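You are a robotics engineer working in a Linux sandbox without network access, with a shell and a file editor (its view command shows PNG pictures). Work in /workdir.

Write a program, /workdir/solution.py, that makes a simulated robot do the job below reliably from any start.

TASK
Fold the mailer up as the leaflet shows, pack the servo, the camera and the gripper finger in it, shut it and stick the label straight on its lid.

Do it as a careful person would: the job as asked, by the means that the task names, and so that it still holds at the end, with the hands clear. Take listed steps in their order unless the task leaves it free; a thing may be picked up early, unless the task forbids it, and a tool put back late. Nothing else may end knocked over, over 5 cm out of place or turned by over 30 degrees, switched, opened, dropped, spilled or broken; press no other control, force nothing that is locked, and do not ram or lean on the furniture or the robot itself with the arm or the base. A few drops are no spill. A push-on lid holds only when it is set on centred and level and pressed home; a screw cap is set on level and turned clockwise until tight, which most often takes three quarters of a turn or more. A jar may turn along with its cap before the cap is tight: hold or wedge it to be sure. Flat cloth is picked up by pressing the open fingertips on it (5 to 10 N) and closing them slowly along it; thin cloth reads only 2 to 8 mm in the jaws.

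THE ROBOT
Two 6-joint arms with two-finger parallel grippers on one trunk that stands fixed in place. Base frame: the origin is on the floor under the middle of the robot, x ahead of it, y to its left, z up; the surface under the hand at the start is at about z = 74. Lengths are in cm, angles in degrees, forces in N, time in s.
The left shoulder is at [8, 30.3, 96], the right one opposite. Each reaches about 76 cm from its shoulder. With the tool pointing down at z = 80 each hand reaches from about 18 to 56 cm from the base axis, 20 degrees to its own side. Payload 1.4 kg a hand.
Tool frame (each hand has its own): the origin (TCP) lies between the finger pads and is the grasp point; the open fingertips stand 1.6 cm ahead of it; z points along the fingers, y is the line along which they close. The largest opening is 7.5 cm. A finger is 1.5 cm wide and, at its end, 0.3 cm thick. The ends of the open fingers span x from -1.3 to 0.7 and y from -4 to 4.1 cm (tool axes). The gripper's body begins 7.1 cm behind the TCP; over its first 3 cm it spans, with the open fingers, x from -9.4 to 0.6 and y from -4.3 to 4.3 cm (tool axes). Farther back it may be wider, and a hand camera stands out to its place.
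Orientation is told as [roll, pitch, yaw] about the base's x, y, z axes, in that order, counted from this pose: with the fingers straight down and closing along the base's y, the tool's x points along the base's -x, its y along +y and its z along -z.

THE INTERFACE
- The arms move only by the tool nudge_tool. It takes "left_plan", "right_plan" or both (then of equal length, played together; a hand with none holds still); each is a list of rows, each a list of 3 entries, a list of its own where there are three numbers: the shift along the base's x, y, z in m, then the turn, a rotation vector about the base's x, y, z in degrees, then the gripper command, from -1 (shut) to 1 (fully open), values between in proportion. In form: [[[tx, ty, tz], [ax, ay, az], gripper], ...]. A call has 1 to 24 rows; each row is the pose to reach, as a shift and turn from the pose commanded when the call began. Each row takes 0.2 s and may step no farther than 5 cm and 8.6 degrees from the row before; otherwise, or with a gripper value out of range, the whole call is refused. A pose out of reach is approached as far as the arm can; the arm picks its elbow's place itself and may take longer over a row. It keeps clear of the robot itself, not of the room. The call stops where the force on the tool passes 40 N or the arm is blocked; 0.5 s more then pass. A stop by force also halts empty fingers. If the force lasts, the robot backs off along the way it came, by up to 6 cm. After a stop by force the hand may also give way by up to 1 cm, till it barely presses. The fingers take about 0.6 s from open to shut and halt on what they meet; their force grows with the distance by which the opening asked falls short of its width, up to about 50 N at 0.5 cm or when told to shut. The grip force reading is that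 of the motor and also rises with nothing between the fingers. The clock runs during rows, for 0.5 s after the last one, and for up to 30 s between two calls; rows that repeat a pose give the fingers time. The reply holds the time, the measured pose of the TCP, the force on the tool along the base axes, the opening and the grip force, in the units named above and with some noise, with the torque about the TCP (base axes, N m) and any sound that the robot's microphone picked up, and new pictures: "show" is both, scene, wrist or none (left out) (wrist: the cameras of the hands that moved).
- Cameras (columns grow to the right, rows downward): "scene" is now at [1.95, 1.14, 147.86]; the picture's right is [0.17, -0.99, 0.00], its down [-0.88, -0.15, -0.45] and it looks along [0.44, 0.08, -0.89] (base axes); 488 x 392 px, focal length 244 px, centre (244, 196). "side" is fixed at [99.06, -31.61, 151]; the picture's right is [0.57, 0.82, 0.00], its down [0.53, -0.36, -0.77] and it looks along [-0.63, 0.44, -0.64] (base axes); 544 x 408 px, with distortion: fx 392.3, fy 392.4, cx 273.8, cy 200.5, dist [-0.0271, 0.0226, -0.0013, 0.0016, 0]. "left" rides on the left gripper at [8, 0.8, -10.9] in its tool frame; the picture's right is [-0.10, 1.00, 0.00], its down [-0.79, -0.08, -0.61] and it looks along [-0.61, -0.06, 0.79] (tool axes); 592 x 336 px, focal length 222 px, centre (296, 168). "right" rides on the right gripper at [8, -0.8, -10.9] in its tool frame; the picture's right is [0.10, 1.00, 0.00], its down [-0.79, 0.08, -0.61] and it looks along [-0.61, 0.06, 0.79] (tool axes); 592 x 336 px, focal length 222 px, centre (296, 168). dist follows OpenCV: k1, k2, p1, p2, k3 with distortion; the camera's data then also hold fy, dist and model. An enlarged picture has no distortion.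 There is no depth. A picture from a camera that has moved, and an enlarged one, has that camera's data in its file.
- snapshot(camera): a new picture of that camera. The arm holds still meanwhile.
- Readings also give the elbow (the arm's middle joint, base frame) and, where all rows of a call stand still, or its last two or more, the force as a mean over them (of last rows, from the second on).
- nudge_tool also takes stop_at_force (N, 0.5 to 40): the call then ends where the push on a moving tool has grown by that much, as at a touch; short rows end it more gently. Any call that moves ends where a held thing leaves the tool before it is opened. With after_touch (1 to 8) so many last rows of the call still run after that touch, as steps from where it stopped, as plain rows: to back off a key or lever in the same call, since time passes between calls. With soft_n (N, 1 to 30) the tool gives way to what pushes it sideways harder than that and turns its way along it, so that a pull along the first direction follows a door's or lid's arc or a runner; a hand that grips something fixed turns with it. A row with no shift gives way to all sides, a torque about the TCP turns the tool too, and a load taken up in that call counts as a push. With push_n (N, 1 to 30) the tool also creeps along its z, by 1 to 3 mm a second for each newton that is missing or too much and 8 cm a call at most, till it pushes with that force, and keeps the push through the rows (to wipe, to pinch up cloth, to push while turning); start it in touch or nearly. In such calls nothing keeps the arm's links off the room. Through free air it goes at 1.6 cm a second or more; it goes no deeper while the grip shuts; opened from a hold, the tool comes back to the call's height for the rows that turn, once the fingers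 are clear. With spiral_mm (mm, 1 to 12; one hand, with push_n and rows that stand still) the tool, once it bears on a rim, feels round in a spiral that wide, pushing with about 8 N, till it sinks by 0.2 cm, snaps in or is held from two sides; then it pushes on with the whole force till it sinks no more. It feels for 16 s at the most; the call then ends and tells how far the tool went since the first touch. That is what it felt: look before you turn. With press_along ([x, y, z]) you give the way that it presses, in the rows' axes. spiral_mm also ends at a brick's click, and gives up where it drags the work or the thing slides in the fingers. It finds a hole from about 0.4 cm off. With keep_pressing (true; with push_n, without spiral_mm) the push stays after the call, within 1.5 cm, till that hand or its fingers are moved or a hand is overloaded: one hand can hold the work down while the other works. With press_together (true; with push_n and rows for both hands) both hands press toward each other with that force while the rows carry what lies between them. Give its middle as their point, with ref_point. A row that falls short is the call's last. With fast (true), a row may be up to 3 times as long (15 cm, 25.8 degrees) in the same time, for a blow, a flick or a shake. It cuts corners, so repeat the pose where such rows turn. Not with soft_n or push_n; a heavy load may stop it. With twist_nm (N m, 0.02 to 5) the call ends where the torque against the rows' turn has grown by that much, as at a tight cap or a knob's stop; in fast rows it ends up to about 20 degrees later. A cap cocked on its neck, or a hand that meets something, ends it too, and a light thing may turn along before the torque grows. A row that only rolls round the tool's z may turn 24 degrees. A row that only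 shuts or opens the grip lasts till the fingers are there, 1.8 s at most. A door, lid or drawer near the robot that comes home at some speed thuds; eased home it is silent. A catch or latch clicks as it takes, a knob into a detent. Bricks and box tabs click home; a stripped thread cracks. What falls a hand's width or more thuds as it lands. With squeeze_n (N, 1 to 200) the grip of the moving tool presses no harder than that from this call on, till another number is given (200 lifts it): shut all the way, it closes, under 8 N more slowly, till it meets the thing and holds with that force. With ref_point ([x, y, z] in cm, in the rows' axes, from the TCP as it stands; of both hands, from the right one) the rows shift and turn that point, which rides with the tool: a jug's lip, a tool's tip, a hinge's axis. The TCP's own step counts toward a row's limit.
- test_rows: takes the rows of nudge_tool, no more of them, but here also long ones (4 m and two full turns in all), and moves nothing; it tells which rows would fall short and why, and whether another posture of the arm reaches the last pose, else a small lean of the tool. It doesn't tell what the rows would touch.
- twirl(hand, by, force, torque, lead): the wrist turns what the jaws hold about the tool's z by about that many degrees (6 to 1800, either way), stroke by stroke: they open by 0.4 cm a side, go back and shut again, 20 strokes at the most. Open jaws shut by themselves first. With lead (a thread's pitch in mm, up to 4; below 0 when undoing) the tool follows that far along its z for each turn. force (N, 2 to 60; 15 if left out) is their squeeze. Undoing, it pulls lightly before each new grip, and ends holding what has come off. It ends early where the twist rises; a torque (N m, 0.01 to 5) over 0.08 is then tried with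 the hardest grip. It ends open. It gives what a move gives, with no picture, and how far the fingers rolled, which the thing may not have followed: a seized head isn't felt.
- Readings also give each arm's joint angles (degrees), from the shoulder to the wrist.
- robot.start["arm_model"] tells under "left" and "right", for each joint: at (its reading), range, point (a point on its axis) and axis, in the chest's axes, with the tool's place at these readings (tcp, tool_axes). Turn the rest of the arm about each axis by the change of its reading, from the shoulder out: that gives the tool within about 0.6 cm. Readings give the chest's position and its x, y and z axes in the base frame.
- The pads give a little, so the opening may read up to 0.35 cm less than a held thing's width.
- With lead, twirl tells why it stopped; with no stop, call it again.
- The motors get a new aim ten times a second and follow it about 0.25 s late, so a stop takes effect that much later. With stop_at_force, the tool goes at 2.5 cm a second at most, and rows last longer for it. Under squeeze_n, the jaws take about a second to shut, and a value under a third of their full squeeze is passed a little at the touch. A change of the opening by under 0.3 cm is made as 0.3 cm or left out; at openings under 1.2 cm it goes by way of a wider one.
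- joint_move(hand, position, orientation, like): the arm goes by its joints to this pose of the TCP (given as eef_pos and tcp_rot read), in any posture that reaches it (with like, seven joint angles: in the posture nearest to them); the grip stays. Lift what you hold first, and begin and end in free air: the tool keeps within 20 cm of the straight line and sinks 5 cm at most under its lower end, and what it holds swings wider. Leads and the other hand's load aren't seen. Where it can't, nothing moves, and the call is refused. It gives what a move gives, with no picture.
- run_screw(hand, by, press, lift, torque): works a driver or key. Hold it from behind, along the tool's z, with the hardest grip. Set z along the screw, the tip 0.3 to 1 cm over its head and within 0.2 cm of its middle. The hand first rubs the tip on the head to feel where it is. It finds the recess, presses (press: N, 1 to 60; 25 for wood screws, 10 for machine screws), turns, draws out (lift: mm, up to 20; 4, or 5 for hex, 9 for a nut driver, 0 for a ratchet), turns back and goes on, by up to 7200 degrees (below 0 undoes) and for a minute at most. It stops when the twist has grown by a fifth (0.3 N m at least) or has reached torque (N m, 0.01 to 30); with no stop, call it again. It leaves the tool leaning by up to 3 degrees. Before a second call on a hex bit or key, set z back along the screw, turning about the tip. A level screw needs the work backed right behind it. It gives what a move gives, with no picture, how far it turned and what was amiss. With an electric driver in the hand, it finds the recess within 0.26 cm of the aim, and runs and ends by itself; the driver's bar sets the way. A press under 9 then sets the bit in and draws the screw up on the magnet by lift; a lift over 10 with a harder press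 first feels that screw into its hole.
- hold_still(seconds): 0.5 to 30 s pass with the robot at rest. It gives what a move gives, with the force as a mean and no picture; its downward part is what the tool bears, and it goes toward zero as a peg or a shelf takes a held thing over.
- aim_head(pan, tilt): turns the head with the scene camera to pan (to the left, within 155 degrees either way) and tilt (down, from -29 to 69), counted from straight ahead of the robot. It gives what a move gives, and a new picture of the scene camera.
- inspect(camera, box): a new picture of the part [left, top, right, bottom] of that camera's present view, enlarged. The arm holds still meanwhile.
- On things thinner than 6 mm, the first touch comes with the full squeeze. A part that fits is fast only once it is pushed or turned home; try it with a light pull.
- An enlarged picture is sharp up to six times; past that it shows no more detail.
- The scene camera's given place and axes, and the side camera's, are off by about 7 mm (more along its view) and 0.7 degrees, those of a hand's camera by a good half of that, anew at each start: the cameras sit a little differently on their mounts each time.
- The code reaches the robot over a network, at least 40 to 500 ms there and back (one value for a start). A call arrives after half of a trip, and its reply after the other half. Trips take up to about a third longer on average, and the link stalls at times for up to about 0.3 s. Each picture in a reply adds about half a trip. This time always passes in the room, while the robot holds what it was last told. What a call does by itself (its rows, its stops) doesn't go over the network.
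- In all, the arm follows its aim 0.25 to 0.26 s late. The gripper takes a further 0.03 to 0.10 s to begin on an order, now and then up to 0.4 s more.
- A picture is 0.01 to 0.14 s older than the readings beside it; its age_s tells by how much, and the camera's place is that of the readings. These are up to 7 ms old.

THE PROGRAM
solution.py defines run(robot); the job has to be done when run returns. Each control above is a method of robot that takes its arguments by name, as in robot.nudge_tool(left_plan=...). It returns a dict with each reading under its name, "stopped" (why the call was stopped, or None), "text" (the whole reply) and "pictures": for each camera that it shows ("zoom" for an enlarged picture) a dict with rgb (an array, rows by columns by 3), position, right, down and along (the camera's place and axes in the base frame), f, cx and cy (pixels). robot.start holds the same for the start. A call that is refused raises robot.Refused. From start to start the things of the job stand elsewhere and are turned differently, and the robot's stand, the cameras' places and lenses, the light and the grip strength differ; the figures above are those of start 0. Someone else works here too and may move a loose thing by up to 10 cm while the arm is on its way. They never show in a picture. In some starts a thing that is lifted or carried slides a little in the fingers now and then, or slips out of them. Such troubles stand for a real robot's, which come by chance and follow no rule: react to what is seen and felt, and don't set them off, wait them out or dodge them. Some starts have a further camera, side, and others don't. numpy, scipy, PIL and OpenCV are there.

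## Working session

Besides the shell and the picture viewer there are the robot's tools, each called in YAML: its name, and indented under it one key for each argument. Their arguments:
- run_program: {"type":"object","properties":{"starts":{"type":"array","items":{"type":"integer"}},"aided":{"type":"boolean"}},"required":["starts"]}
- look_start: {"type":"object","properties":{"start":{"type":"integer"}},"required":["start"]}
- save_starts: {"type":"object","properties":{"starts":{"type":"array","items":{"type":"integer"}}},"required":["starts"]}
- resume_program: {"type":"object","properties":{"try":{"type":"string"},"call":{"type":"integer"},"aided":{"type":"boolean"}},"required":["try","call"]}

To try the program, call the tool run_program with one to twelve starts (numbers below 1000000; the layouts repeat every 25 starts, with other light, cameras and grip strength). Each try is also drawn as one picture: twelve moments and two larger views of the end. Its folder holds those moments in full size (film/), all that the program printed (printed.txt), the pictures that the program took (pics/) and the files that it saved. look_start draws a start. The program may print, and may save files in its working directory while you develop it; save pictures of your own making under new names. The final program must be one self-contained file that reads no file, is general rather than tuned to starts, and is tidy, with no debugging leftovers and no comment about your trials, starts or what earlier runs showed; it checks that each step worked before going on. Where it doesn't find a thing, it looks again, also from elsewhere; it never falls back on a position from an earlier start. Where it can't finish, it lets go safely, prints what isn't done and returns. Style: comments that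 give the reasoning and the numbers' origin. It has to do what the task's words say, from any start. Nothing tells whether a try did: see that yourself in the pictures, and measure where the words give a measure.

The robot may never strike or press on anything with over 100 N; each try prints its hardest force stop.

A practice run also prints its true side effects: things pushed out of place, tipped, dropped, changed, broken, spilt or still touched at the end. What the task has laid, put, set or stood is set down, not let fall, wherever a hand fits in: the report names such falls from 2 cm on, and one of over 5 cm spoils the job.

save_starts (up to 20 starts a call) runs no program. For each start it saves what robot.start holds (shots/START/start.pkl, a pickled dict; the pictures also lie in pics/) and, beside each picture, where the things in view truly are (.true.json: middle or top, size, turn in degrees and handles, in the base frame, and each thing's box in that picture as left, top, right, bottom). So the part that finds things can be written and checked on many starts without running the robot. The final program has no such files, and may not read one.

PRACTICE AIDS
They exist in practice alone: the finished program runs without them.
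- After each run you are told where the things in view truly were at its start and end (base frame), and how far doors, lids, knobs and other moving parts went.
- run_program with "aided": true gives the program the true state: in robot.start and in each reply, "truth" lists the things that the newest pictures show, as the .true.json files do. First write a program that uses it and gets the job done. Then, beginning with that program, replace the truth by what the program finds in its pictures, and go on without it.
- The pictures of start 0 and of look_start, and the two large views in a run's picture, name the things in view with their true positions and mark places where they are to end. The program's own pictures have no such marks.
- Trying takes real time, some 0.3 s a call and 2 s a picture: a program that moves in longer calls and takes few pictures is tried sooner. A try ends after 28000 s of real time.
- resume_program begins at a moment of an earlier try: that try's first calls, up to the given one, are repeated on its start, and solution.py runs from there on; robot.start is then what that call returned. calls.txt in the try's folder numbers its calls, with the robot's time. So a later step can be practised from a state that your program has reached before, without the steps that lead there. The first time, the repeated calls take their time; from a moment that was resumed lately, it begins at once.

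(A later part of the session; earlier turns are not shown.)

```bash
cd /workdir/src; cat p5.py
```

```text
# ---------------------------------------------------------------- folding

# A crease springs back to a little over half of the angle that it was bent by, and takes
# 2 to 4 N at a panel's edge. The pushes below are these forces along the panel's arc.
PALM = vec(0.6, 0, -7.1)    # where the gripper's body meets the root of the fingers
GENTLY = dict(step=0.5, swing=4, ramp=1.5)
FRONT_LEAN = 6              # outward, of the front wall once it has sprung back


def each(part, value):
    return {f'{h} {part}': value for h in HANDS}


def prying(crease, radius, along, across, room=1.8):
    """Four moves that lift a flat panel to 42 degrees, as waypoints for side_of_finger.

    No finger gets under flat card. So one corner of its tip presses on the card's edge, with the force `along`.
    The finger then rocks onto its other corner, whereby friction lifts the edge by 0.4 cm, and twists
    that corner under it. From there on it is a wedge, against a crease that takes the force `across`;
    the steeper the panel, the less it bears along its length before the wedge slides.
    """
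    def raised_by(angle):
        bend = across * min(1, angle / 15)
        press = min(along, across * cos(angle - 5) / max(0.01, sin(angle - 5)))
        push = press * cos(angle) + bend * sin(angle), bend * cos(angle) - press * sin(angle)
        return crease + (radius - 0.1) * cos(angle), (radius + 0.2) * sin(angle), push, 22, 12

    edge = crease + radius
    return ([(edge + room, 1.2, (0, 0), -2, -10), (edge + room, 0, (0, -3), -2, -10),
             (edge + 0.3, 0, (2, -3), -2, -10), (edge, 0, (along, -3), -2, -10)],
            [(edge, 0, (along, -3), 22, -10), (edge, 0, (along, -3), 22, -10), (edge - 0.1, 0, (along, -3), 22, 12)],
            [raised_by(angle) for angle in range(0, 22, 3)], [raised_by(angle) for angle in range(24, 43, 3)])


class Folder(Dragger):
    """Folds the blank into an open box."""

    hold = {}    # the hand that holds the half-folded box, with its aim

    def pinch(self, hand, goal, least=0.1):
        """Shuts the fingers and checks that there is card between them; card reads 0.2."""
        self.go(**{hand: goal}, hold=2)
        self.check_grip(hand, least)

    def check_grip(self, hand, least=0.1):
        if self.arms.gap(hand) < least:
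            raise Failed(f'the {hand} hand has no card between its fingers')

    def check_bent(self, least, *names):
        for name in names:
            if self.folds[name] < least:
                raise Failed(f'the {name} stands at only {self.folds[name]:.0f} degrees')

    def check_follows(self, *hands, most=2.2):
        for hand in hands:
            if norm(self.arms.miss(hand)) > most:
                raise Failed(f'the {hand} hand is held up')

    def bears(self, hand):
        """Whether the hand meets half the push that it is to give; if not, it has slipped off."""
        push = self.arms.aim[hand].push
        return -self.arms.force(hand) @ push > 0.5 * push @ push

    def against(self, hand, path, holder, share=0.8, **how):
        """The other hand holds the mailer, and leans against a share of the push, or its soft arm would give way."""
        leaning = [holder.but(push=holder.push - share * a.push * [1, 1, 0]) for a in path]
        self.go(**{hand: path, OTHER[hand]: leaning}, **how)

    def stretch(self, hand, u, v, easy):
        """By how much a hand must lean at a point farther than `easy` from its shoulder: a stretched arm follows badly."""
        return np.clip(2.2 * (norm(self.from_shoulder(hand, apply(self.M, [SIDE[hand] * u, v, 0]))) - easy), 0, 20)

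    def holder(self, hand, u, v, z=CARD, push=0, out=30):
        """Shut fingertips on the flat card, at u to this hand's side."""
        return self.at([SIDE[hand] * u, v, z], lean(hand, out, self.stretch(hand, u, v, 42 + out / 6)), 0, [0, 0, -push])

    def side_of_finger(self, hand, v, u, z, push=(0, 0), near=None, twist=0, gap=3, out=16):
        """The outer finger's pad at u to this hand's side, pushing (inward, upward).

        The lean outward keeps the other finger off the card. With a twist, the pad's nearer corner leads.
        """
        s = SIDE[hand]
        near = self.stretch(hand, 14, v, 42) if near is None else near
        R = turn(Z, -s * twist) @ lean(hand, out, near)
        return self.at([s * u, v, z + 0.6 * abs(sin(near))], R, gap, [-s * push[0], 0, push[1]],
                       vec(0, s * np.sign(R[0, 1]) * gap / 2, 1.6))

    def bend_inner_walls(self):
        """Squeezes the blank between its two ends, so that friction lifts them, and bends them to 40 degrees.

        The hard squeeze also keeps the crease beside theirs straight. While both ends are held,
        at 21 degrees, the blank is set on its place.
        """
        def edge(h, *waypoint):
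            return self.side_of_finger(h, 0, *waypoint, gap=2, out=8)

        def arc(angle):
            across = min(3.5, angle / 8)
            push = 11 * cos(angle) + across * sin(angle), -11 * sin(angle) + across * cos(angle)
            return 17 + 6.6 * cos(angle), 6.8 * sin(angle), push

        def lift(move):
            move([(25.4, 1.2)])
            move([(25.4, 0, (0, -2.5))], step=0.4)
            move([(23.9, 0, (2, -2.5)), (23.6, 0, (11, -2))], step=0.5, ramp=1.5)
            move(map(arc, range(3, 22, 3)), step=0.5)
            if move is squeeze:
                self.M = self.work
                move([arc(21)], step=1, swing=2)
            move(map(arc, (24, 27, 30, 34, 38, 42, 46, 50)), step=0.5)
            move([(22.3, 4.6, (2, 0)), (25.4, 4)], step=1)

        def alone(waypoints, **how):
            self.against(hand, [edge(hand, *w) for w in waypoints], self.holder(other, 4, 0, push=press), **how)

        squeeze = partial(self.both, edge)
        loose = each('inner', (0, 60))
        self.approach(lambda: {h: [edge(h, 25.4, 12), edge(h, 25.4, 3)] for h in HANDS}, loose, step=4.5)
        if max(self.folds[name] for name in loose) < 8:
            lift(squeeze)
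            self.folds.update(each('inner', 22))
            self.look(loose)
        # Squeezed in a row, one wall bends more than the other: so each is finished while the blank is held.
        for hand, other in OTHER.items():
            name = f'{hand} inner'
            press = 20 if self.folds[name] < 9 else 9
            self.go(**{hand: [edge(hand, 25.4, 10), edge(hand, 25.4, 10), edge(hand, 25.4, 1.5)],
                       other: [edge(other, 22, 11), self.holder(other, 4, 0, 9), self.holder(other, 4, 0, 1.5)]}, step=4.5)
            self.go(**{other: [self.holder(other, 4, 0, push=2), self.holder(other, 4, 0, push=press)]}, step=0.6, ramp=3)
            if self.folds[name] < 9:
                lift(alone)
            alone([(25.4, 0.4), (23.6, 0.5, (1.5, 0)), (22.6, 2.4, (2.5, 0.5)), (20.6, 3.8, (3, 0.5)),
                   (18.6, 4.4, (3, 0)), (17.4, 4.5, (3, 0))], step=1, hold=1)
            alone([(20.5, 4.4, (1.5, 0)), (23, 4), (25, 5)], step=1.5)
            self.folds[name] = 40
            self.go(**{hand: edge(hand, 25, 10), other: [self.holder(other, 4, 0), self.holder(other, 4, 0, 10)]}, ramp=5)
        self.look(loose)
        self.check_bent(26, *loose)

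    def front_edge(self, reach, z, push=(0, 0), out=0, twist=0, gap=3):
        """Like side_of_finger, for the right hand's nearer finger before the front wall, beside its notch."""
        R = turn(Z, twist) @ turn(V, out) @ lean('right', 0, 7 + 3 * gap, 90)
        return self.at([2.4, -reach, z + 0.6 * abs(sin(out))], R, gap, [0, *push], vec(0, -np.sign(R[1, 1]) * gap / 2, 1.6))

    def lift_front_wall(self):
        """The left hand presses the floor down while the right one pries the front wall up."""
        def holder(z=CARD, push=0):
            return self.holder('left', 2.5, 3, z, push, out=35)

        def against(waypoints, **how):
            self.against('right', [self.front_edge(*w) for w in waypoints], holder(push=17), 0.6, **how)

        for along in (7.5, 9, 8, None):
            self.approach(lambda: dict(left=holder(10), right=self.front_edge(13.5, 12)), {'front': (0, 90)})
            if self.folds['front'] > 7:
                return
            if along:
                self.go(left=holder(1.5), right=[self.front_edge(14.2, z) for z in (8, 1.2)])
                self.go(left=[holder(push=2), holder(push=17)], step=0.5, ramp=3)
                for waypoints in prying(6.15, 6.65, along, 4, 1.3):
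                    against(waypoints, **GENTLY)
                against([(11.6, 4.4, (2, 0), 22, 12), (14.2, 3.8, (0, 0), 10)], step=1, ramp=3)
                self.go(left=holder(), ramp=5)
        raise Failed('the front wall does not lift')

    def raise_front_wall(self):
        """The left hand presses the floor down; the right one gets under the front wall and bends it far over."""
        def holder(z=CARD, push=0):
            return self.holder('left', 2.5 + 0.25 * far, 3, z, push)

        def behind(angle, push):
            normal = vec(0, sin(angle), cos(angle))
            point = vec(np.interp(angle, [60, 110], [2.2, 4.5]), -6.15 - 5.6 * cos(angle), 0.14 + 5.6 * sin(angle))
            R = lean('right', np.interp(angle, [60, 110], [0, 25]), np.interp(angle, [60, 150], [7, 3]), 90)
            return self.at(point - 0.45 * normal, R, 0, push * normal)

        def against(path, **how):
            self.against('right', path, holder(push=16), 0.7, **how)

        edge = partial(self.front_edge, gap=0)
        loose, far = {'front': (0, 90)}, max(0, self.M[0, 3] - 40)
        if self.folds['front'] < 50:
            self.go(left=holder(1.5), right=[edge(14, 8), edge(14, 1.5)])
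            self.go(left=[holder(push=2), holder(push=16)], right=edge(13.7, 0, (0, -1)), step=0.5, ramp=3)
            against([edge(13, 0, (3, -1)), edge(12.7, 0.9, (5, 0.5)), edge(11.7, 2.5, (4.5, 1.5)),
                     edge(10.4, 3.8, (4, 1.5))], step=0.7)
            # It has to rest nearly upright, or its ears stand too high for the side walls to roll over them.
            # From 130 degrees on the ears bear on the flat card, and it takes more force.
            against([behind(a, f) for a, f in ((65, 3.3), (90, 3.7), (115, 4.2), (135, 6), (150, 11), (170, 13))],
                    step=1.2, hold=2)
            against([behind(a, f) for a, f in ((155, 4), (135, 2.5), (110, 1), (90, 0), (72, 0))], step=2)
            self.folds.update(each('front ear', -33), front=90 - FRONT_LEAN)
        self.go(right=self.at([9, -10, 12], lean('right', 20, 5, 90), 0), left=[holder(), holder(10)], ramp=5)
        self.look(loose)
        self.check_bent(50, 'front')
        self.folds['front'] = 90 - FRONT_LEAN

    def clamp(self, hand, gap, push=(0, 0, 0)):
        """Astride the front wall."""
        point = vec(SIDE[hand] * 6, -6.15 - 5.3 * sin(FRONT_LEAN), 0.14 + 5.3 * cos(FRONT_LEAN))
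        return self.at(point, lean(hand, 22, FRONT_LEAN, 90), gap, push, TCP)

    def take_front_wall(self, hand, meanwhile=dict):
        """Grips the front wall, and by it moves the mailer to where the hands reach all of it."""
        self.approach(lambda: {hand: self.clamp(hand, 4.5).but(back=7), **meanwhile()})
        self.go(**{hand: self.clamp(hand, 4.5)})
        self.pinch(hand, self.clamp(hand, 0))
        self.M = self.fold_place
        self.go(**{hand: self.clamp(hand, 0)}, **meanwhile(), step=1.2, swing=2, hold=1)
        self.go(**{hand: self.clamp(hand, 0, -13 * Z)}, ramp=3, trim=0.6)

    def leave_front_wall(self, hand):
        self.go(**{hand: self.clamp(hand, 0)}, ramp=4)
        self.go(**{hand: self.clamp(hand, 2.5)}, hold=1)
        self.go(**{hand: self.clamp(hand, 2.5).but(back=7)})

    def centre_blank(self, loose=None):
        """Looks at the half-folded mailer, and brings it back if it has been moved."""
        self.look(loose)
        if max(np.divide(apart(self.M, self.fold_place), (2.5, 6))) > 1:
            self.park()
            hand = 'left' if self.M[1, 3] > 0 else 'right'
            self.take_front_wall(hand)
            self.leave_front_wall(hand)
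            self.look(loose)

    def fold_front_ear(self, hand):
        """The other hand holds the front wall while this one swings its ear round against it."""
        other, s = OTHER[hand], SIDE[hand]

        def behind(angle, push=0, off=0.9):
            wall = self.M @ about(vec(0, -6.15, 0.14), U, FRONT_LEAN)
            along, normal = vec(s * cos(angle), sin(angle), 0), vec(-s * sin(angle), cos(angle), 0)
            R = lean(hand, np.interp(angle, [0, 90, 170], [32, 30, 20]), np.interp(angle, [0, 90, 160], [0, -5, -10]),
                     np.interp(angle, [60, 140], [90, 0]))
            return aim(wall, vec(s * 9.49, -6.15, 3.6) + 4 * along - off * normal, R, 0, push * normal)

        def before(back):
            """Clear of the ear, which raising the wall has bent outward by up to 45 degrees."""
            return behind(0, off=6.3).but(-s * self.M[:3, 0], back)

        def against(path, **how):
            self.against(hand, path, self.clamp(other, 0, -13 * Z), **how)

        self.take_front_wall(other, lambda: {hand: before(10)})
        self.look()
        against([before(7), before(0)])
        against([behind(a, np.interp(a, [0, 12, 170], [1, 2, 2.5])) for a in range(0, 169, 12)], step=1.5, hold=2)
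        self.check_follows(hand)
        against([behind(a, f) for a, f in ((165, 2), (150, 1.5), (135, 1), (120, 0.6), (105, 0), (90, 0))], step=2)
        self.folds[f'{hand} front ear'] = 92
        self.go(**{hand: [behind(90, off=1.4), behind(90, off=1.4).but(back=9)], other: self.clamp(other, 0)}, ramp=4)
        self.leave_front_wall(other)

    def fold_back_ear(self, hand):
        """Lifts a back ear by friction, then gets under it and lays it over on the back wall."""
        other, name = OTHER[hand], f'{hand} back ear'

        def holder(z=CARD, push=0):
            return self.holder(other, 2.5, 5, z, push, out=18)

        def shut(u, z, push=(0, 0), out=13):
            return edge(u, z, push, gap=0, out=out)

        def behind(angle, push):
            return shut(9.49 + 4.3 * cos(angle) + 0.5 * sin(angle), 0.14 + 4.3 * sin(angle) - 0.5 * cos(angle),
                        (push * sin(angle), push * cos(angle)), np.interp(angle, [45, 110], [13, 20]))

        def against(path, **how):
            self.against(hand, path, holder(push=press), **how)

        edge = partial(self.side_of_finger, hand, 9)
        loose, press = {name: (0, 110)}, 15
        self.centre_blank()
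        self.both(lambda h: self.at([SIDE[h] * 16, -2, 14], lean(h, 12, 0, 20), 2), [()], step=4.5, swing=8)
        self.approach(lambda: {hand: edge(17.5, 11), other: self.holder(other, 9, 5, 12, out=18)}, loose)
        if self.folds[name] < 70:
            self.go(**{hand: [edge(16.8, 8), edge(16.8, 1.2)], other: [holder(10), holder(1.5)]})
            self.go(**{other: [holder(push=2), holder(push=press)]}, step=0.5, ramp=3)
            for along in (6, 8, 7) if self.folds[name] < 12 else ():
                *first, last = ([edge(*w) for w in waypoints] for waypoints in prying(9.49, 5.55, along, 2))
                for path in first:
                    against(path, **GENTLY)
                lifted = self.bears(hand)
                against(last, **GENTLY)
                against([edge(14.3, 4, (1, 0), 22, 12), edge(17, 3.3)], step=1, ramp=3)
                if lifted:
                    break
            press = 9
            against([shut(16.7, 3), shut(16.5, 0.2)], step=1.5, ramp=3)
            against([shut(15, 0.3, (1.5, 0)), shut(14.4, 1.3, (2, 0.3)), shut(13.3, 2.4, (1.8, 0.5)),
                     shut(11.8, 3.6, (1.8, 0.4))], step=0.7)
            against([behind(a, 2 + (a - 90) / 160) for a in (90, 110, 130, 150, 162, 172)], step=1, hold=2)
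            against([behind(a, f) for a, f in ((160, 2), (140, 1.3), (120, 0.7), (100, 0), (80, 0))], step=2)
            self.folds[name] = 90
            self.go(**{hand: [shut(13, 11), shut(20, 12)],
                       other: [holder(), holder(10), self.holder(other, 12, 3, 12, out=18)]}, ramp=5)
            self.look(loose)
        self.check_bent(70, name)

    def back_ear(self, hand, wall, attitude, gap, push=0):
        """Astride a back ear, with the back wall at the angle `wall`; at attitude 90 along the wall's normal."""
        frame = self.M @ about(vec(0, 6.15, 0.14), U, wall)
        return aim(frame, [SIDE[hand] * 9.45, 10.3, 3.95], lean(hand, 0, attitude - 90), gap, tip=TCP).but(push=-push * Z)

    def raise_back_wall(self):
        """Raises the back wall by its ears, the right hand halfway and the left one fully; the left holds on."""
        def take(hand, wall, attitude):
            self.go(**{hand: self.back_ear(hand, wall, attitude, 3.5)})
            self.pinch(hand, self.back_ear(hand, wall, attitude, 0))

        def hover(hand, wall, attitude):
            return self.back_ear(hand, wall, attitude + 8, 3.5).but(back=5)

        def aside(hand):
            return self.at([SIDE[hand] * 19, -3, 14], lean(hand, 15, 15), 3.5)

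        self.both(aside, [()], step=4)
        self.centre_blank({'back': (0, 70)})
        self.both(aside, [()], step=4)
        helped = self.folds['back'] < 25
        if helped:
            # Leaning by more than 41 degrees, the right hand's camera would meet the front wall.
            start, attitude = self.folds['back'], 89 + min(12, self.stretch('right', 9.45, 9.5, 45))
            half = 41 + 90 - attitude
            self.approach(lambda: dict(right=hover('right', start, attitude)))
            take('right', start, attitude)
            self.go(right=[self.back_ear('right', a, attitude, 0, 4) for a in np.linspace(start, half, 6)[1:]], step=1.5)
            self.folds['back'] = half
            self.look({'back': (12, 60)})
        half = self.folds['back']
        self.go(left=hover('left', half, 49))
        take('left', half, 49)
        if helped:
            self.go(right=Aim(self.arms.true('right'), 3), left=self.back_ear('left', half, 49, 0, 4), hold=1)
            self.go(right=[self.back_ear('right', half, 70, 3.5).but(back=6), aside('right')])
        self.go(left=[self.back_ear('left', a, 49, 0, 5) for a in np.linspace(half, 92, 6)[1:]], step=1.5)
        hold = self.back_ear('left', 92, 49, 0, 12)
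        # Only an upright back wall keeps the side wall from leaning in and turning the ears with it.
        for _ in range(4):
            self.go(left=hold, ramp=3)
            self.check_grip('left')
            self.folds['back'] = 90
            self.look({'back': (66, 108)})
            if abs(self.folds['back'] - 89) < 2.5:
                break
            back = self.M @ about(vec(0, 6.15, 0.14), U, 90 - self.folds['back']) @ inv(self.M)
            hold = Aim(back @ hold.T, 0, hold.push, TCP)
        self.hold = dict(left=hold)

    def raise_side_wall(self, hand):
        """Pulls an outer wall up by its inner wall; let go, it rests at about 40 degrees."""
        s = SIDE[hand]

        def inner(wall, slope, gap, push=0, beyond=0):
            radius = 3.9 + beyond
            R = lean(hand, 90 - slope)
            R = turn(R[:, 1] * np.sign(R[0, 1]), 30) @ R
            point = s * (9.83 + 7.4 * cos(wall) + radius * cos(slope)), -1.5, 0.15 + 7.4 * sin(wall) + radius * sin(slope)
            return self.at(point, R, gap, [-s * push * sin(wall), 0, push * cos(wall)])

        # The lower finger comes down 2 cm beyond the inner wall's edge, and then goes under it.
        outward = s * self.M[:3, 0]
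        self.approach(lambda: {hand: inner(0, 65, 5, beyond=7).but(2.5 * outward)}, {f'{hand} wall': (0, 50)})
        if self.folds[f'{hand} wall'] < 22:
            self.go(**{hand: [inner(0, 60, 5).but(3 * outward), inner(0, 58, 5, beyond=-0.8)]}, step=2)
            self.pinch(hand, inner(0, 62, 0, beyond=-0.5))
            self.go(**{hand: [inner(w, a, 0, 2.5, -0.5) for w, a in ((20, 70), (45, 82), (62, 92), (76, 100))]},
                    step=1.5)
            self.go(**{hand: inner(79, 106, 0, 3.5, -0.5)}, hold=2, trim=1)
            self.check_grip(hand)
            self.go(**{hand: inner(48, 85, 0)}, step=1.5)
            self.go(**{hand: inner(48, 85, 3)})
            self.folds.update({f'{hand} wall': 38, f'{hand} inner': 39})
        self.go(**{hand: inner(48, 85, 3, beyond=5)})

    def roll_inner_wall(self, hand):
        """One finger pushes the outer wall up while the other rolls the inner wall over the ears."""
        s = SIDE[hand]

        def tips(inside, outside, push=(0, 0), v=2.8, near=45):
            span, middle = np.subtract(outside, inside), np.add(outside, inside) / 2
            R = lean(hand, -heading(span))
            R = turn(R[:, 1] * np.sign(R[0, 1]), near) @ R
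            return self.at([s * middle[0], v, middle[1]], R, min(7.5, norm(span)), [-s * push[0], 0, push[1]])

        def rolled(angle, outside, push):
            return tips((9.5 + 4.3 * cos(angle) + 0.2 * sin(angle), 6.9 + 4.3 * sin(angle) - 0.2 * cos(angle)),
                        outside, push)

        self.go(**{hand: [tips((19.5, 16), (22, 15.5), v=1, near=35), tips((19.5, 8), (22, 7.3))]})
        self.go(**{hand: [tips((15.8, 7.8), (20.5, 5), (0.5, 0)), tips((12.7, 8.4), (17.6, 4.6), (1, 0.5)),
                          tips((10.8, 9.3), (15.9, 5.7), (1.5, 0.7))]}, step=1.5)
        self.folds.update({f'{hand} wall': 80, f'{hand} inner': 60})
        self.go(**{hand: tips((9, 9.4), (14.2, 5.7), (2, -0.5))}, step=1.5)
        self.go(**{hand: tips((6.8, 9.2), (11.6, 5.4), (2.5, -1))}, step=1.5)
        for waypoint in ((160, (10.4, 4.6), (3, -2)), (180, (10, 4.2), (3, -3)), (200, (10, 3.8), (3, -3)),
                         (220, (10, 3.3), (3, -3)), (240, (10, 3), (2.5, -4)), (255, (10, 2.8), (2, -4))):
            self.go(**{hand: rolled(*waypoint)}, step=1, hold=1)
            self.check_follows(hand)
        self.folds.update({f'{hand} wall': 90, f'{hand} rim': 90, f'{hand} inner': 90})

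    def seat_inner_wall(self, hand):
        """The palm presses the wall's top down, with the fingers shut on it, till the tabs click home."""
        s = SIDE[hand]

        def palm(z, gap, push, near=54):
            return self.at([s * 9.5, -3.2, z], lean(hand, 0, near), gap, [-s, 0, -push], PALM)

        def move(waypoints, squeeze, **how):
            with suppress(Stopped):
                self.go(**{hand: [palm(*w) for w in waypoints]}, ramp=3, options=dict(squeeze_n=squeeze), **how)

        self.arms.heard = ''
        self.go(**{hand: palm(7.3, 1.7, 10, 52)}, step=0.5, hold=1)
        # The squeeze levers the ears down, but its friction holds the card up; so squeeze and press take turns.
        # At the click the wall's top is still some degrees high, so one more round follows.
        for _ in range(10):
            clicked = 'click' in self.arms.heard
            move([(7.3, 0, 21, near) for near in (54, 49, 59, 54)], 13, swing=3)
            if self.arms.gap(hand) > 1.4 or clicked:
                move([(7.2, 1.25, 22), (7.2, 1.25, 29)], 13, hold=3)
            else:
                # The tabs stand on the floor: unloaded, they slide over their slots, and a light squeeze keeps them there.
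                move([(7.3, 0, 8)], 16, hold=2)
                move([(7.2, 0, 29)], 5, hold=3)
            if clicked:
                break
        self.go(**{hand: palm(7.5, 2.5, 0)}, ramp=5, options=dict(squeeze_n=200))
        if 'click' not in self.arms.heard:
            raise Failed(f'the {hand} wall\'s tabs did not click home')
        self.folds.update({'front': 90, f'{hand} front ear': 90, f'{hand} back ear': 90})

    def fold_side(self, hand):
        """Folds a side wall, with new attempts if need be, while the other hand keeps its hold."""
        for _ in range(3):
            try:
                self.go(**self.hold, ramp=4)
                self.check_grip(OTHER[hand])
                self.raise_side_wall(hand)
                self.roll_inner_wall(hand)
                return self.seat_inner_wall(hand)
            except Failed as trouble:
                print(f'Trouble with the {hand} wall: {trouble}.')
                # The wall springs open, and would wedge between fingers that are not wide apart.
                now = Aim(self.arms.true(hand), 7.5)
                self.go(**{hand: now}, **self.hold, hold=3, ramp=6, options=dict(squeeze_n=200))
                self.go(**{hand: [now.but(up * Z + SIDE[hand] * out * self.M[:3, 0]) for out, up in ((1, 4), (3, 8), (7, 11))]})
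                self.look({f'{hand} wall': (0, 90), f'{hand} inner': (30, 120)})
        raise Failed(f'the {hand} wall is not locked')

    def side_wall(self, hand, gap, push=0, z=4.5, v=-1):
        return self.at([SIDE[hand] * 9.5, v, z], lean(hand, 0, 25), gap, [0, 0, -push], TCP)

    def change_holder(self):
        """The right hand takes over holding the box, by the wall that it has just locked."""
        self.go(right=self.side_wall('right', 2.5))
        self.pinch('right', self.side_wall('right', 0), 0.6)
        self.go(right=self.side_wall('right', 0, 10), left=self.hold['left'].but(push=(0, 0, 0)), ramp=4)
        self.hold = dict(right=self.arms.aim['right'])
        self.go(left=self.arms.aim['left'].but(gap=2.5), hold=1)
        self.go(left=[self.arms.aim['left'].but(shift=6.5 * Z), self.at([-20, -3, 14], lean('left', 15, 25), 3.5)])

    def hold_right_wall(self):
        if not self.arms.aim['right'].push.any():
            self.approach(lambda: dict(right=self.side_wall('right', 3.5, z=11, v=-4)))
            self.go(right=self.side_wall('right', 3.5))
            self.pinch('right', self.side_wall('right', 0), 0.6)
            self.hold = dict(right=self.side_wall('right', 0, 10))

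    def box_place(self):
        """The lid is shut best a little farther from the robot than the walls are folded."""
        return flat(42.5, np.clip(self.M[1, 3], 0.5, 2), -89)

    def slide_box(self):
        """Both hands, astride the side walls, slide the box to its place."""
        self.go(left=self.side_wall('left', 2.5), right=self.side_wall('right', 0), ramp=4)
        self.pinch('left', self.side_wall('left', 0), 0.6)
        self.check_grip('right', 0.6)
        self.M = self.box_place()
        self.both(self.side_wall, [(0,)], step=1.2, swing=2)
        self.both(self.side_wall, [(0,)], trim=0.8, hold=1)
        self.both(self.side_wall, [(3,)], hold=1)
        self.both(self.side_wall, [(3, 0, 12, -4.5)])

    def centre_box(self):
        """Looks at the open box, and slides it back if it has been moved."""
        self.park()
        self.look()
        if max(np.divide(apart(self.M, self.box_place()), (2.5, 4.5))) > 1:
            self.approach(lambda: {h: self.side_wall(h, 3.5, z=12, v=-4.5) for h in HANDS}, step=4.5, swing=8)
            self.both(self.side_wall, [(3.5,)])
            self.slide_box()
            self.park()
            self.look()
```

```bash
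cd /workdir/src; cat p3.py; cat dry.py
```

```text
# ---------------------------------------------------------------- looking and keeping clear

ROOM = Chart((0, -80), (100, 80), 0.5)
AHEAD = flat(39, 0, -90)     # the mailer's frame when it lies straight before the robot
PLATE = 15.5                 # the robot's own base plate reaches this far ahead, and this high


def hand_points(gap):
    """Points on a hand's fingers, body, camera and wrist, in the tool's frame."""
    points = [(x, s * (gap / 2 + np.interp(z, [-7.1, 1.6], [1.8, 0.3])), z)
              for s in (-1, 1) for z in np.arange(1.6, -7.1, -1)
              for x in np.linspace(np.interp(z, [-4.5, -3.4, 1.6], [-9.4, -5, -0.6]), 0.65, 5)]
    points += itertools.product(np.linspace(-9.4, 0.6, 5), (-4.3, 0, 4.3), (-7.1, -10.1))
    points += itertools.product((6.3, 10.3), (-2.9, 2.9), (-10.5, -14.5))
    points += itertools.product((-7.9, -0.9), (-3.5, 3.5), (-15, -20))
    return np.array(points)


def footprint(frame, outlines, margin=0):
    """The cells of ROOM under outlines that are given in `frame`."""
    image = np.zeros(ROOM.shape, np.uint8)
    for outline in outlines:
        paint(image, ROOM.pixel(apply(frame, raised(outline, 0))))
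    return grown(image, round(margin / ROOM.cell)) > 0


class Bench:
    """The robot at its table: where things are, and where a hand may go."""

    def __init__(self, robot):
        self.arms = Arms(robot)
        self.mount = {camera: np.eye(4) for camera in HANDS + ('scene',)}
        self.overview = None             # the scene camera's last whole picture
        self.M, self.folds = None, {}    # the mailer's frame and how far its creases are bent
        self.spares = {}                 # the frames of the spares
        self.label = None                # the label's frame on its feeder
        self.edge = None                 # x of the table's front edge
        self.fixtures = np.zeros(ROOM.shape)

    def at(self, *arguments, **more):
        return aim(self.M, *arguments, **more)

    def go(self, **paths):
        return self.arms.go(**paths)

    def both(self, make, waypoints, **how):
        waypoints = list(waypoints)
        return self.go(**{h: [make(h, *w) for w in waypoints] for h in HANDS}, **how)

    def park(self, *hands, gap=0):
        """Out of the scene camera's sight of the table."""
        self.go(**{h: aim(AHEAD, [SIDE[h] * 38, -14, 26], lean(h, 0, 8, 10), gap) for h in hands or HANDS},
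                step=4.5, swing=8)

    def view(self, camera, picture):
        view = View(picture)
        view.T = view.given @ self.mount[camera]
        if camera in HANDS:
            view.T = self.arms.correction(camera) @ view.T
        return view

    def snap(self, camera):
        return self.view(camera, self.arms.call('snapshot', camera=camera)['pictures'][camera])

    def turn_head(self, pan, tilt):
        self.overview = self.view('scene', self.arms.call('aim_head', pan=pan, tilt=tilt)['pictures']['scene'])

    def zoom(self, points, margin):
        """An enlarged picture of the scene camera with `margin` cm around these points."""
        view, points = self.overview, np.atleast_2d(points)
        pixels = view.project(points, view.given @ self.mount['scene'])
        size = np.array(view.red.shape[::-1])
        spare = margin * view.f / norm(points.mean(0) - view.T[:3, 3])
        low, high = pixels.min(0) - spare, pixels.max(0) + spare
        span = size * np.clip(((high - low) / size).max(), 1 / 6, 1)
        corner = np.clip((low + high - span) / 2, 0, size - span)
        box_in_view = np.r_[corner, corner + span].astype(int).tolist()
        return self.view('scene', self.arms.call('inspect', camera='scene', box=box_in_view)['pictures']['zoom'])

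    def mailer_view(self):
        return self.zoom(carried(folded(self.M, self.folds), EDGE_PANEL, EDGE_POINT), 7)

    def look(self, loose=None):
        """Measures the mailer's place and the creases in `loose` (name: lowest, highest angle).

        Tells whether the mailer lies elsewhere than was thought.
        """
        loose = loose or {}
        view = self.mailer_view()
        seeds = [self.M]
        for reach in (13, 30):
            score, rough = spot_mailer(view, self.M, self.folds, range(-32, 33, 4), reach)
            if score > 0.5 and max(np.divide(apart(rough, self.M), (1.2, 5))) > 1:
                seeds.append(rough)
            fits = [fit_mailer(view, M, likeliest_folds(view, M, self.folds, loose), loose) for M in seeds]
            M, folds, count = max(fits, key=lambda fit: fit[2])
            if count >= 30:
                moved = max(np.divide(apart(M, self.M), (0.7, 3))) > 1
                self.M, self.folds = M, folds
                return moved
            view = self.snap('scene')
        raise Failed('the mailer is not where it was')

    def approach(self, make, loose=None, **how):
        """Goes to the hovering aims that `make` gives, and follows if the mailer was moved meanwhile."""
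        for _ in range(3):
            self.go(**make(), **how)
            if not self.look(loose):
                return

    def find_blank(self):
        """Looks for the flat blank, turning the head if it is not in plain sight."""
        for pan, tilt in ((0, 62), (-20, 58), (20, 58)):
            self.turn_head(pan, tilt)
            score, self.M = spot_mailer(self.overview, flat(45, 0, 0), {}, range(0, 360, 4), 35)
            if score > 1:
                view = self.mailer_view()
                self.M, _, count = fit_mailer(view, self.M, {}, reaches=(16, 8, 4, 2.5))
                if count >= 40:
                    return view
        raise Failed('the mailer is not to be seen')

    def calibrate(self, station=None, touches=()):
        """Learns where hands and cameras truly are from pictures of the flat blank, taken around `station`."""
        # Five poses near those of the work that differ in every joint: u, v, z, out, near, roll.
        poses = ((20, -6, 16, 0, 0, 25), (18, 0, 13, 14, 0, 90), (23, 6, 19, -8, 15, 105),
                 (15, -3, 14, 25, 28, 35), (23, 0, 20, -8, 0, 60))
        self.park(gap=7.5)
        self.find_blank()
        if station is None:
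            # The hands keep to the blank's side of the table, but clear of the leaflet and the feeder.
            station = flat(39, np.clip(self.M[1, 3], -4, 4), -90)
        shots = []
        for u, v, z, *attitude in poses:
            reply = self.go(**{h: aim(station, [SIDE[h] * u, v, z], lean(h, *attitude), 7.5) for h in HANDS},
                            step=4.5, swing=8, hold=1, options=dict(show='wrist'))
            shots += [(h, self.arms.angles(h), self.arms.read(h), self.arms.gap(h), View(reply['pictures'][h]))
                      for h in HANDS]
        before = self.M
        self.park()
        scene = self.find_blank()
        if max(np.divide(apart(before, self.M), (0.4, 1.5))) > 1:
            raise Failed('the mailer was moved while the cameras measured it')
        chains, mount, M, counts = fit_robot(self.arms.model, scene, shots, touches, self.M)
        if min(sum(counts[1::2]), sum(counts[2::2])) < 150:
            raise Failed('the hands\' cameras do not agree on the mailer\'s outline')
        self.arms.chain, self.mount, self.M = chains, mount, flat(*place(M))
        self.overview.T = self.overview.given @ mount['scene']
        for h in HANDS:
            self.arms.aim[h] = Aim(self.arms.true(h), 0)

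    def find_spare(self, name, around=None):
        """Looks for a spare with the scene camera, then with the left hand's from several places."""
        areas = [(around - 14, around + 14)] if around is not None else []
        areas += [(vec(16, y - 32), vec(68, y + 32)) for y in (31, -10)]
        found = []
        for low, high in areas:
            corners = raised(box(low[0], high[0], low[1], high[1]), TABLE)
            found.append(spot_spare(self.zoom(corners, 0), name, low, high))
            if found[-1][0] > SURE:
                break
        guess = place(max(found, key=lambda f: f[0])[1])
        # Up to x = 44 the hand stays clear of the leaflet.
        for x, y in ((np.clip(guess[0] - 3, 22, 44), guess[1]), (34, 42), (34, 15), (30, -5)):
            if max(score for score, _ in found) > SURE:
                break
            above = aim(flat(x, y, -90), [0, 0, 16], lean('left'), 7.5)
            if self.fits('left', [above], self.heights(2, ())):
                self.go(left=above, step=4.5, swing=8, hold=1)
                found.append(spot_spare(self.snap('left'), name, (14, y - 25), (68, y + 25)))
                self.park('left')
        score, frame = max(found, key=lambda f: f[0])
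        if score < LIKELY:
            raise Failed(f'the {name} is not to be seen')
        self.spares[name] = frame

    def find_label(self):
        """Looks for the label on its feeder, and then again with the head turned toward it."""
        for pan in (0, -15, -30):
            if pan:
                self.park('right')
                self.turn_head(pan, 62)
            score, frame = spot_label(self.snap('scene'), (15, -70), (80, 20))
            frame, share = fit_label(self.zoom(frame[:3, 3], 10), frame, 0.003)
            if pan:
                self.turn_head(0, 62)
            if score > 1.3 and share > 0.5:
                self.label = frame
                return
        raise Failed('the label is not to be seen')

    def survey(self):
        """Finds the spares, the label, the table's front edge and all that stands fixed on it."""
        view = self.overview
        colour = view.from_above(ROOM)
        table = cv2.morphologyEx(colour['table'].astype(np.uint8), cv2.MORPH_OPEN, np.ones((5, 5)))
        self.edge = np.percentile([row.argmax() for row in table if row.any()], 30) * ROOM.cell
        other = ~colour['table'] & ~footprint(self.M, OUTLINES, 1.5)
        self.find_label()
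        for name in SPARES:
            self.find_spare(name)
            other &= ~footprint(self.spares[name], [disc(0, 0, 6.5)])
        feeder = np.vstack([apply(self.label, raised(FEEDER, z)) for z in (0, TABLE - LABEL_LEVEL)])
        for points in [feeder] + [apply(self.arms.true(h), hand_points(0)) for h in HANDS]:
            hidden = view.on_level(view.project(points), TABLE)[:, :2].astype(np.float32)
            other &= ~footprint(np.eye(4), [cv2.convexHull(hidden)[:, 0]], 2.5)
        self.raise_fixtures(cv2.morphologyEx(other.astype(np.uint8), cv2.MORPH_OPEN, np.ones((7, 7))))

    def raise_fixtures(self, solid):
        """Takes all that is not table to rise from its near edge as the leaflet does, by 1.35 in 1."""
        for i in range(1, ROOM.shape[1]):
            self.fixtures[:, i] = solid[:, i] * (self.fixtures[:, i - 1] + 1.35 * ROOM.cell)
        self.fixtures[:, :int((self.edge + 2) / ROOM.cell)] = 0
        self.fixtures[:, :int(PLATE / ROOM.cell)] = PLATE

    def heights(self, margin, spares=SPARES, mailer=True, slack=0):
        """How high things stand over each cell of ROOM: each widened by `margin`, the fixtures lowered by `slack`."""
        heights = np.maximum(self.fixtures - slack, (LABEL_LEVEL - TABLE) * footprint(self.label, [FEEDER, LABEL]))
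        for name in spares:
            heights = np.maximum(heights, SPARE_HEIGHT * footprint(self.spares[name], SPARES[name]['outline']))
        for T, outline in zip(folded(self.M, self.folds), OUTLINES) if mailer else ():
            top = apply(T, raised(outline, 0))[:, 2].max() - TABLE
            if top > 1:
                heights = np.maximum(heights, top * footprint(T, [outline]))
        return grown(heights, round(margin / ROOM.cell))

    def from_shoulder(self, hand, point):
        return point[:2] - self.arms.chain[hand].point[0, :2]

    def reaches(self, hand, goal):
        """Whether the arm gets there from its usual posture with 6 degrees left in each joint."""
        chain = self.arms.chain[hand]
        start = aim(AHEAD, [SIDE[hand] * 22, 0, 10], lean(hand, 0, 10), 0).T
        q = chain.at
        for share in (0, 0.35, 0.7, 1):
            q, reached = chain.solve(between(start, goal.T, share), q, 25 if share == 1 else 5)
        return reached and np.abs(q[:, None] - chain.range).min() > 6

    def fits(self, hand, goals, heights):
        """Whether the hand is clear of all things at these aims, and reaches them."""
        for goal in goals:
            points = apply(goal.T, hand_points(goal.gap))
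            under = ROOM.at(heights, points)
            if (points[:, 2] - TABLE < np.where(under > 0, under + 0.3, -0.3)).any():
                return False
        return all(self.reaches(hand, goal) for goal in goals)
# kinematic dry run of the whole job with vision replaced by the truth: dry.py layouts [-v] [-u until]
import sys,os,pickle,time,traceback
sys.path.insert(0,'/workdir/src'); sys.path.insert(0,'/workdir/dev')
import fake
from lay import truth
from scipy.spatial import cKDTree
exec(''.join(open(f'/workdir/src/p{i}.py').read() for i in range(7)))
EDGES=[19.5,20,30,20,21,21,20.5,22,21.5,18,19,18,19.5,19,27,20.5,31.5,20,19.5,19,25,21,25.5,18.5,24.5]
verbose='-v' in sys.argv; until=int(sys.argv[sys.argv.index('-u')+1]) if '-u' in sys.argv else 99
class Dry(Job):
    def calibrate(s,*a):
        if a: return s.park()
        T=s.T; s.M=flat(*T['mailer']['centre'][:2],T['mailer']['yaw']); s.park()
    def survey(s):
        T=s.T; s.edge=EDGES[s.n]; s.spares={k:flat(*T[k]['centre'][:2],T[k]['yaw']) for k in SPARES}; s.label=flat(*T['label']['centre'][:2],T['label']['yaw'],81.5)
        s.fixtures[:,:31]=PLATE
        v=View(s.arms.robot.start['pictures']['scene']); c=v.from_above(ROOM); P=ROOM.points()
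        # leaflet: white cells at the back left, extended to the left
        w=cv2.morphologyEx((c['silver']&(c['white'])&(P[...,0]>50)&(P[...,1]>5)).astype(np.uint8),cv2.MORPH_OPEN,np.ones((3,3)))
        x,y=LEAF[s.n]; s.fixtures*=0; s.raise_fixtures((P[...,0]>x)&(P[...,1]>y)|(P[...,1]>YMAX[s.n]))
    def look(s,loose=None):
        for k in loose or (): s.folds.setdefault(k,0)
        return False
    def find_spare(s,*a): pass
    def find_label(s): pass
    def snap(s,c): pass
    def zoom(s,*a): pass
    def check_grip(s,*a): pass
    def check_packed(s): pass
    def look_at_lid(s):
        s.go(right=s.arms.by_joints('right', s.at([21, -4, 19], lean('right', 14, 12, 90), 7.5), WRIST_DOWN)); return s.folds['lid']>60
    def check_follows(s,*a,**k): pass
    def set_aside(s,name,k):
        was=place(s.spares[name]); Job.set_aside(s,name,k); print('   aside',name,was,'->',place(s.spares[name]))
    def stroke(s,route):
        was=place(s.M); Job.stroke(s,route); print('   stroke',was,'->',place(s.M))
    def take(s,name,way,**k):
        s.cur=name; print('   take',name,way); return Job.take(s,name,way)
    def against(s,*a,**k):
        Job.against(s,*a,**k)
        if s.folds.get('front')==0: s.folds['front']=15
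    def bears(s,h): return True
    def seat_inner_wall(s,h):
        s.click=True; Job.seat_inner_wall(s,h)
LEAF={0:(58,10),1:(60,12),2:(73,13),3:(59,14),4:(62,9),5:(64,21),6:(60,2),7:(62,14),8:(63,2),9:(55,11),10:(57,18),11:(55,0),12:(60,11),13:(58,6),14:(69,11),15:(61,8),16:(73,10),17:(58,0),18:(59,11),19:(58,9),20:(66,14),21:(61,7),22:(67,18),23:(57,21),24:(66,13)}
YMAX=[62,58,55,63,56,70,50,60,49,59,67,48,60,52,59,54,57,48,58,57,63,54,66,70,61]
spot_spare=lambda v,name,lo,hi:(3.5,J.spares[name])
fit_label=lambda v,f,r:(f,1)
spot_held_label=lambda v,f:(f,1)
CLOUD=[]
for o in OUTLINES:
    g=np.stack(np.meshgrid(np.arange(o[:,0].min(),o[:,0].max()+.01,.4),np.arange(o[:,1].min(),o[:,1].max()+.01,.4)),-1).reshape(-1,2)
    CLOUD.append(raised(np.array([p for p in g if cv2.pointPolygonTest(o.astype(np.float32),tuple(map(float,p)),True)>-0.02]),.14))
def watch(h,parts,T,gap):
    out=[]
    if J.label is None: return out
    H=J.heights(0,(),mailer=False)
    for k,p in parts.items():
        u=ROOM.at(H,p); d=(p[:,2]-TABLE-u)[(u>0)&(u!=PLATE)]
        if len(d) and d.min()<0.3 and k not in('upper',): out.append((f'{h[0]} {k}-fixture',d.min()))
        if k not in('fa','fb') and p[:,2].min()<TABLE+1 and k!='upper': out.append((f'{h[0]} {k}-table',p[:,2].min()-TABLE))
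    if verbose:
        pts=np.vstack([apply(F,c) for F,c in zip(folded(J.M,J.folds),CLOUD)]); ids=np.concatenate([[i]*len(c) for i,c in enumerate(CLOUD)]); tree=cKDTree(pts)
        for k,p in parts.items():
            if k in('fa','fb'): p=p[np.linalg.norm(p-apply(T,[0,0,1.6]),axis=1)>3+gap/2]
            d,i=tree.query(p,distance_upper_bound=0.5)
            if d.min()<0.5: out.append((f'{h[0]} {k}-{list(PANELS)[ids[i[d.argmin()]]]}',d.min()))
    return out
_near=Chain.nearest; LEANS={}
def nearest(self,T,q,tip):
    q=_near(self,T,q,tip); a=apart(self.forward(q),T)[1]
    if a>2.5: k=(R.what,R.n+1,'l' if self.point[0,1]>0 else 'r'); LEANS[k]=max(LEANS.get(k,0),round(a))
    return q
Chain.nearest=nearest
for n in eval(sys.argv[1]):
    LEANS.clear()
    R=fake.Fake(n); R.watch=watch; R.check='-q' not in sys.argv; J=Dry(R); J.T=truth(n); J.n=n; print('#### layout',n)
    if '-r' in sys.argv: R.rec=[]
    call=J.arms.call
    def c(name,**k):
        r=call(name,**k); J.arms.heard+='click'
        if getattr(J,'cur',None) and r['left_finger_gap']<0.1: J.arms.reply=dict(r,left_finger_gap=3)
        return r
    J.arms.call=c
    try:
        for i,(what,step) in enumerate(J.steps()):
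            if i>=until: break
            R.what=what
            if verbose or R.check: print('  =',what,R.n,round(R.r['t']))
            for m in step: m()
        print('   ok',R.n,round(R.r['t']),'work',place(J.work))
    except Failed as e: print('   FAILED',what,e,[f.name for f in traceback.extract_tb(e.__traceback__)][1:-3],traceback.extract_tb(e.__traceback__)[-5].line if len(traceback.extract_tb(e.__traceback__))>4 else '')
    if LEANS: print('   LEANS',LEANS)
    if '-r' in sys.argv: pickle.dump(R.rec,open('/tmp/rec.pkl','wb'))
```

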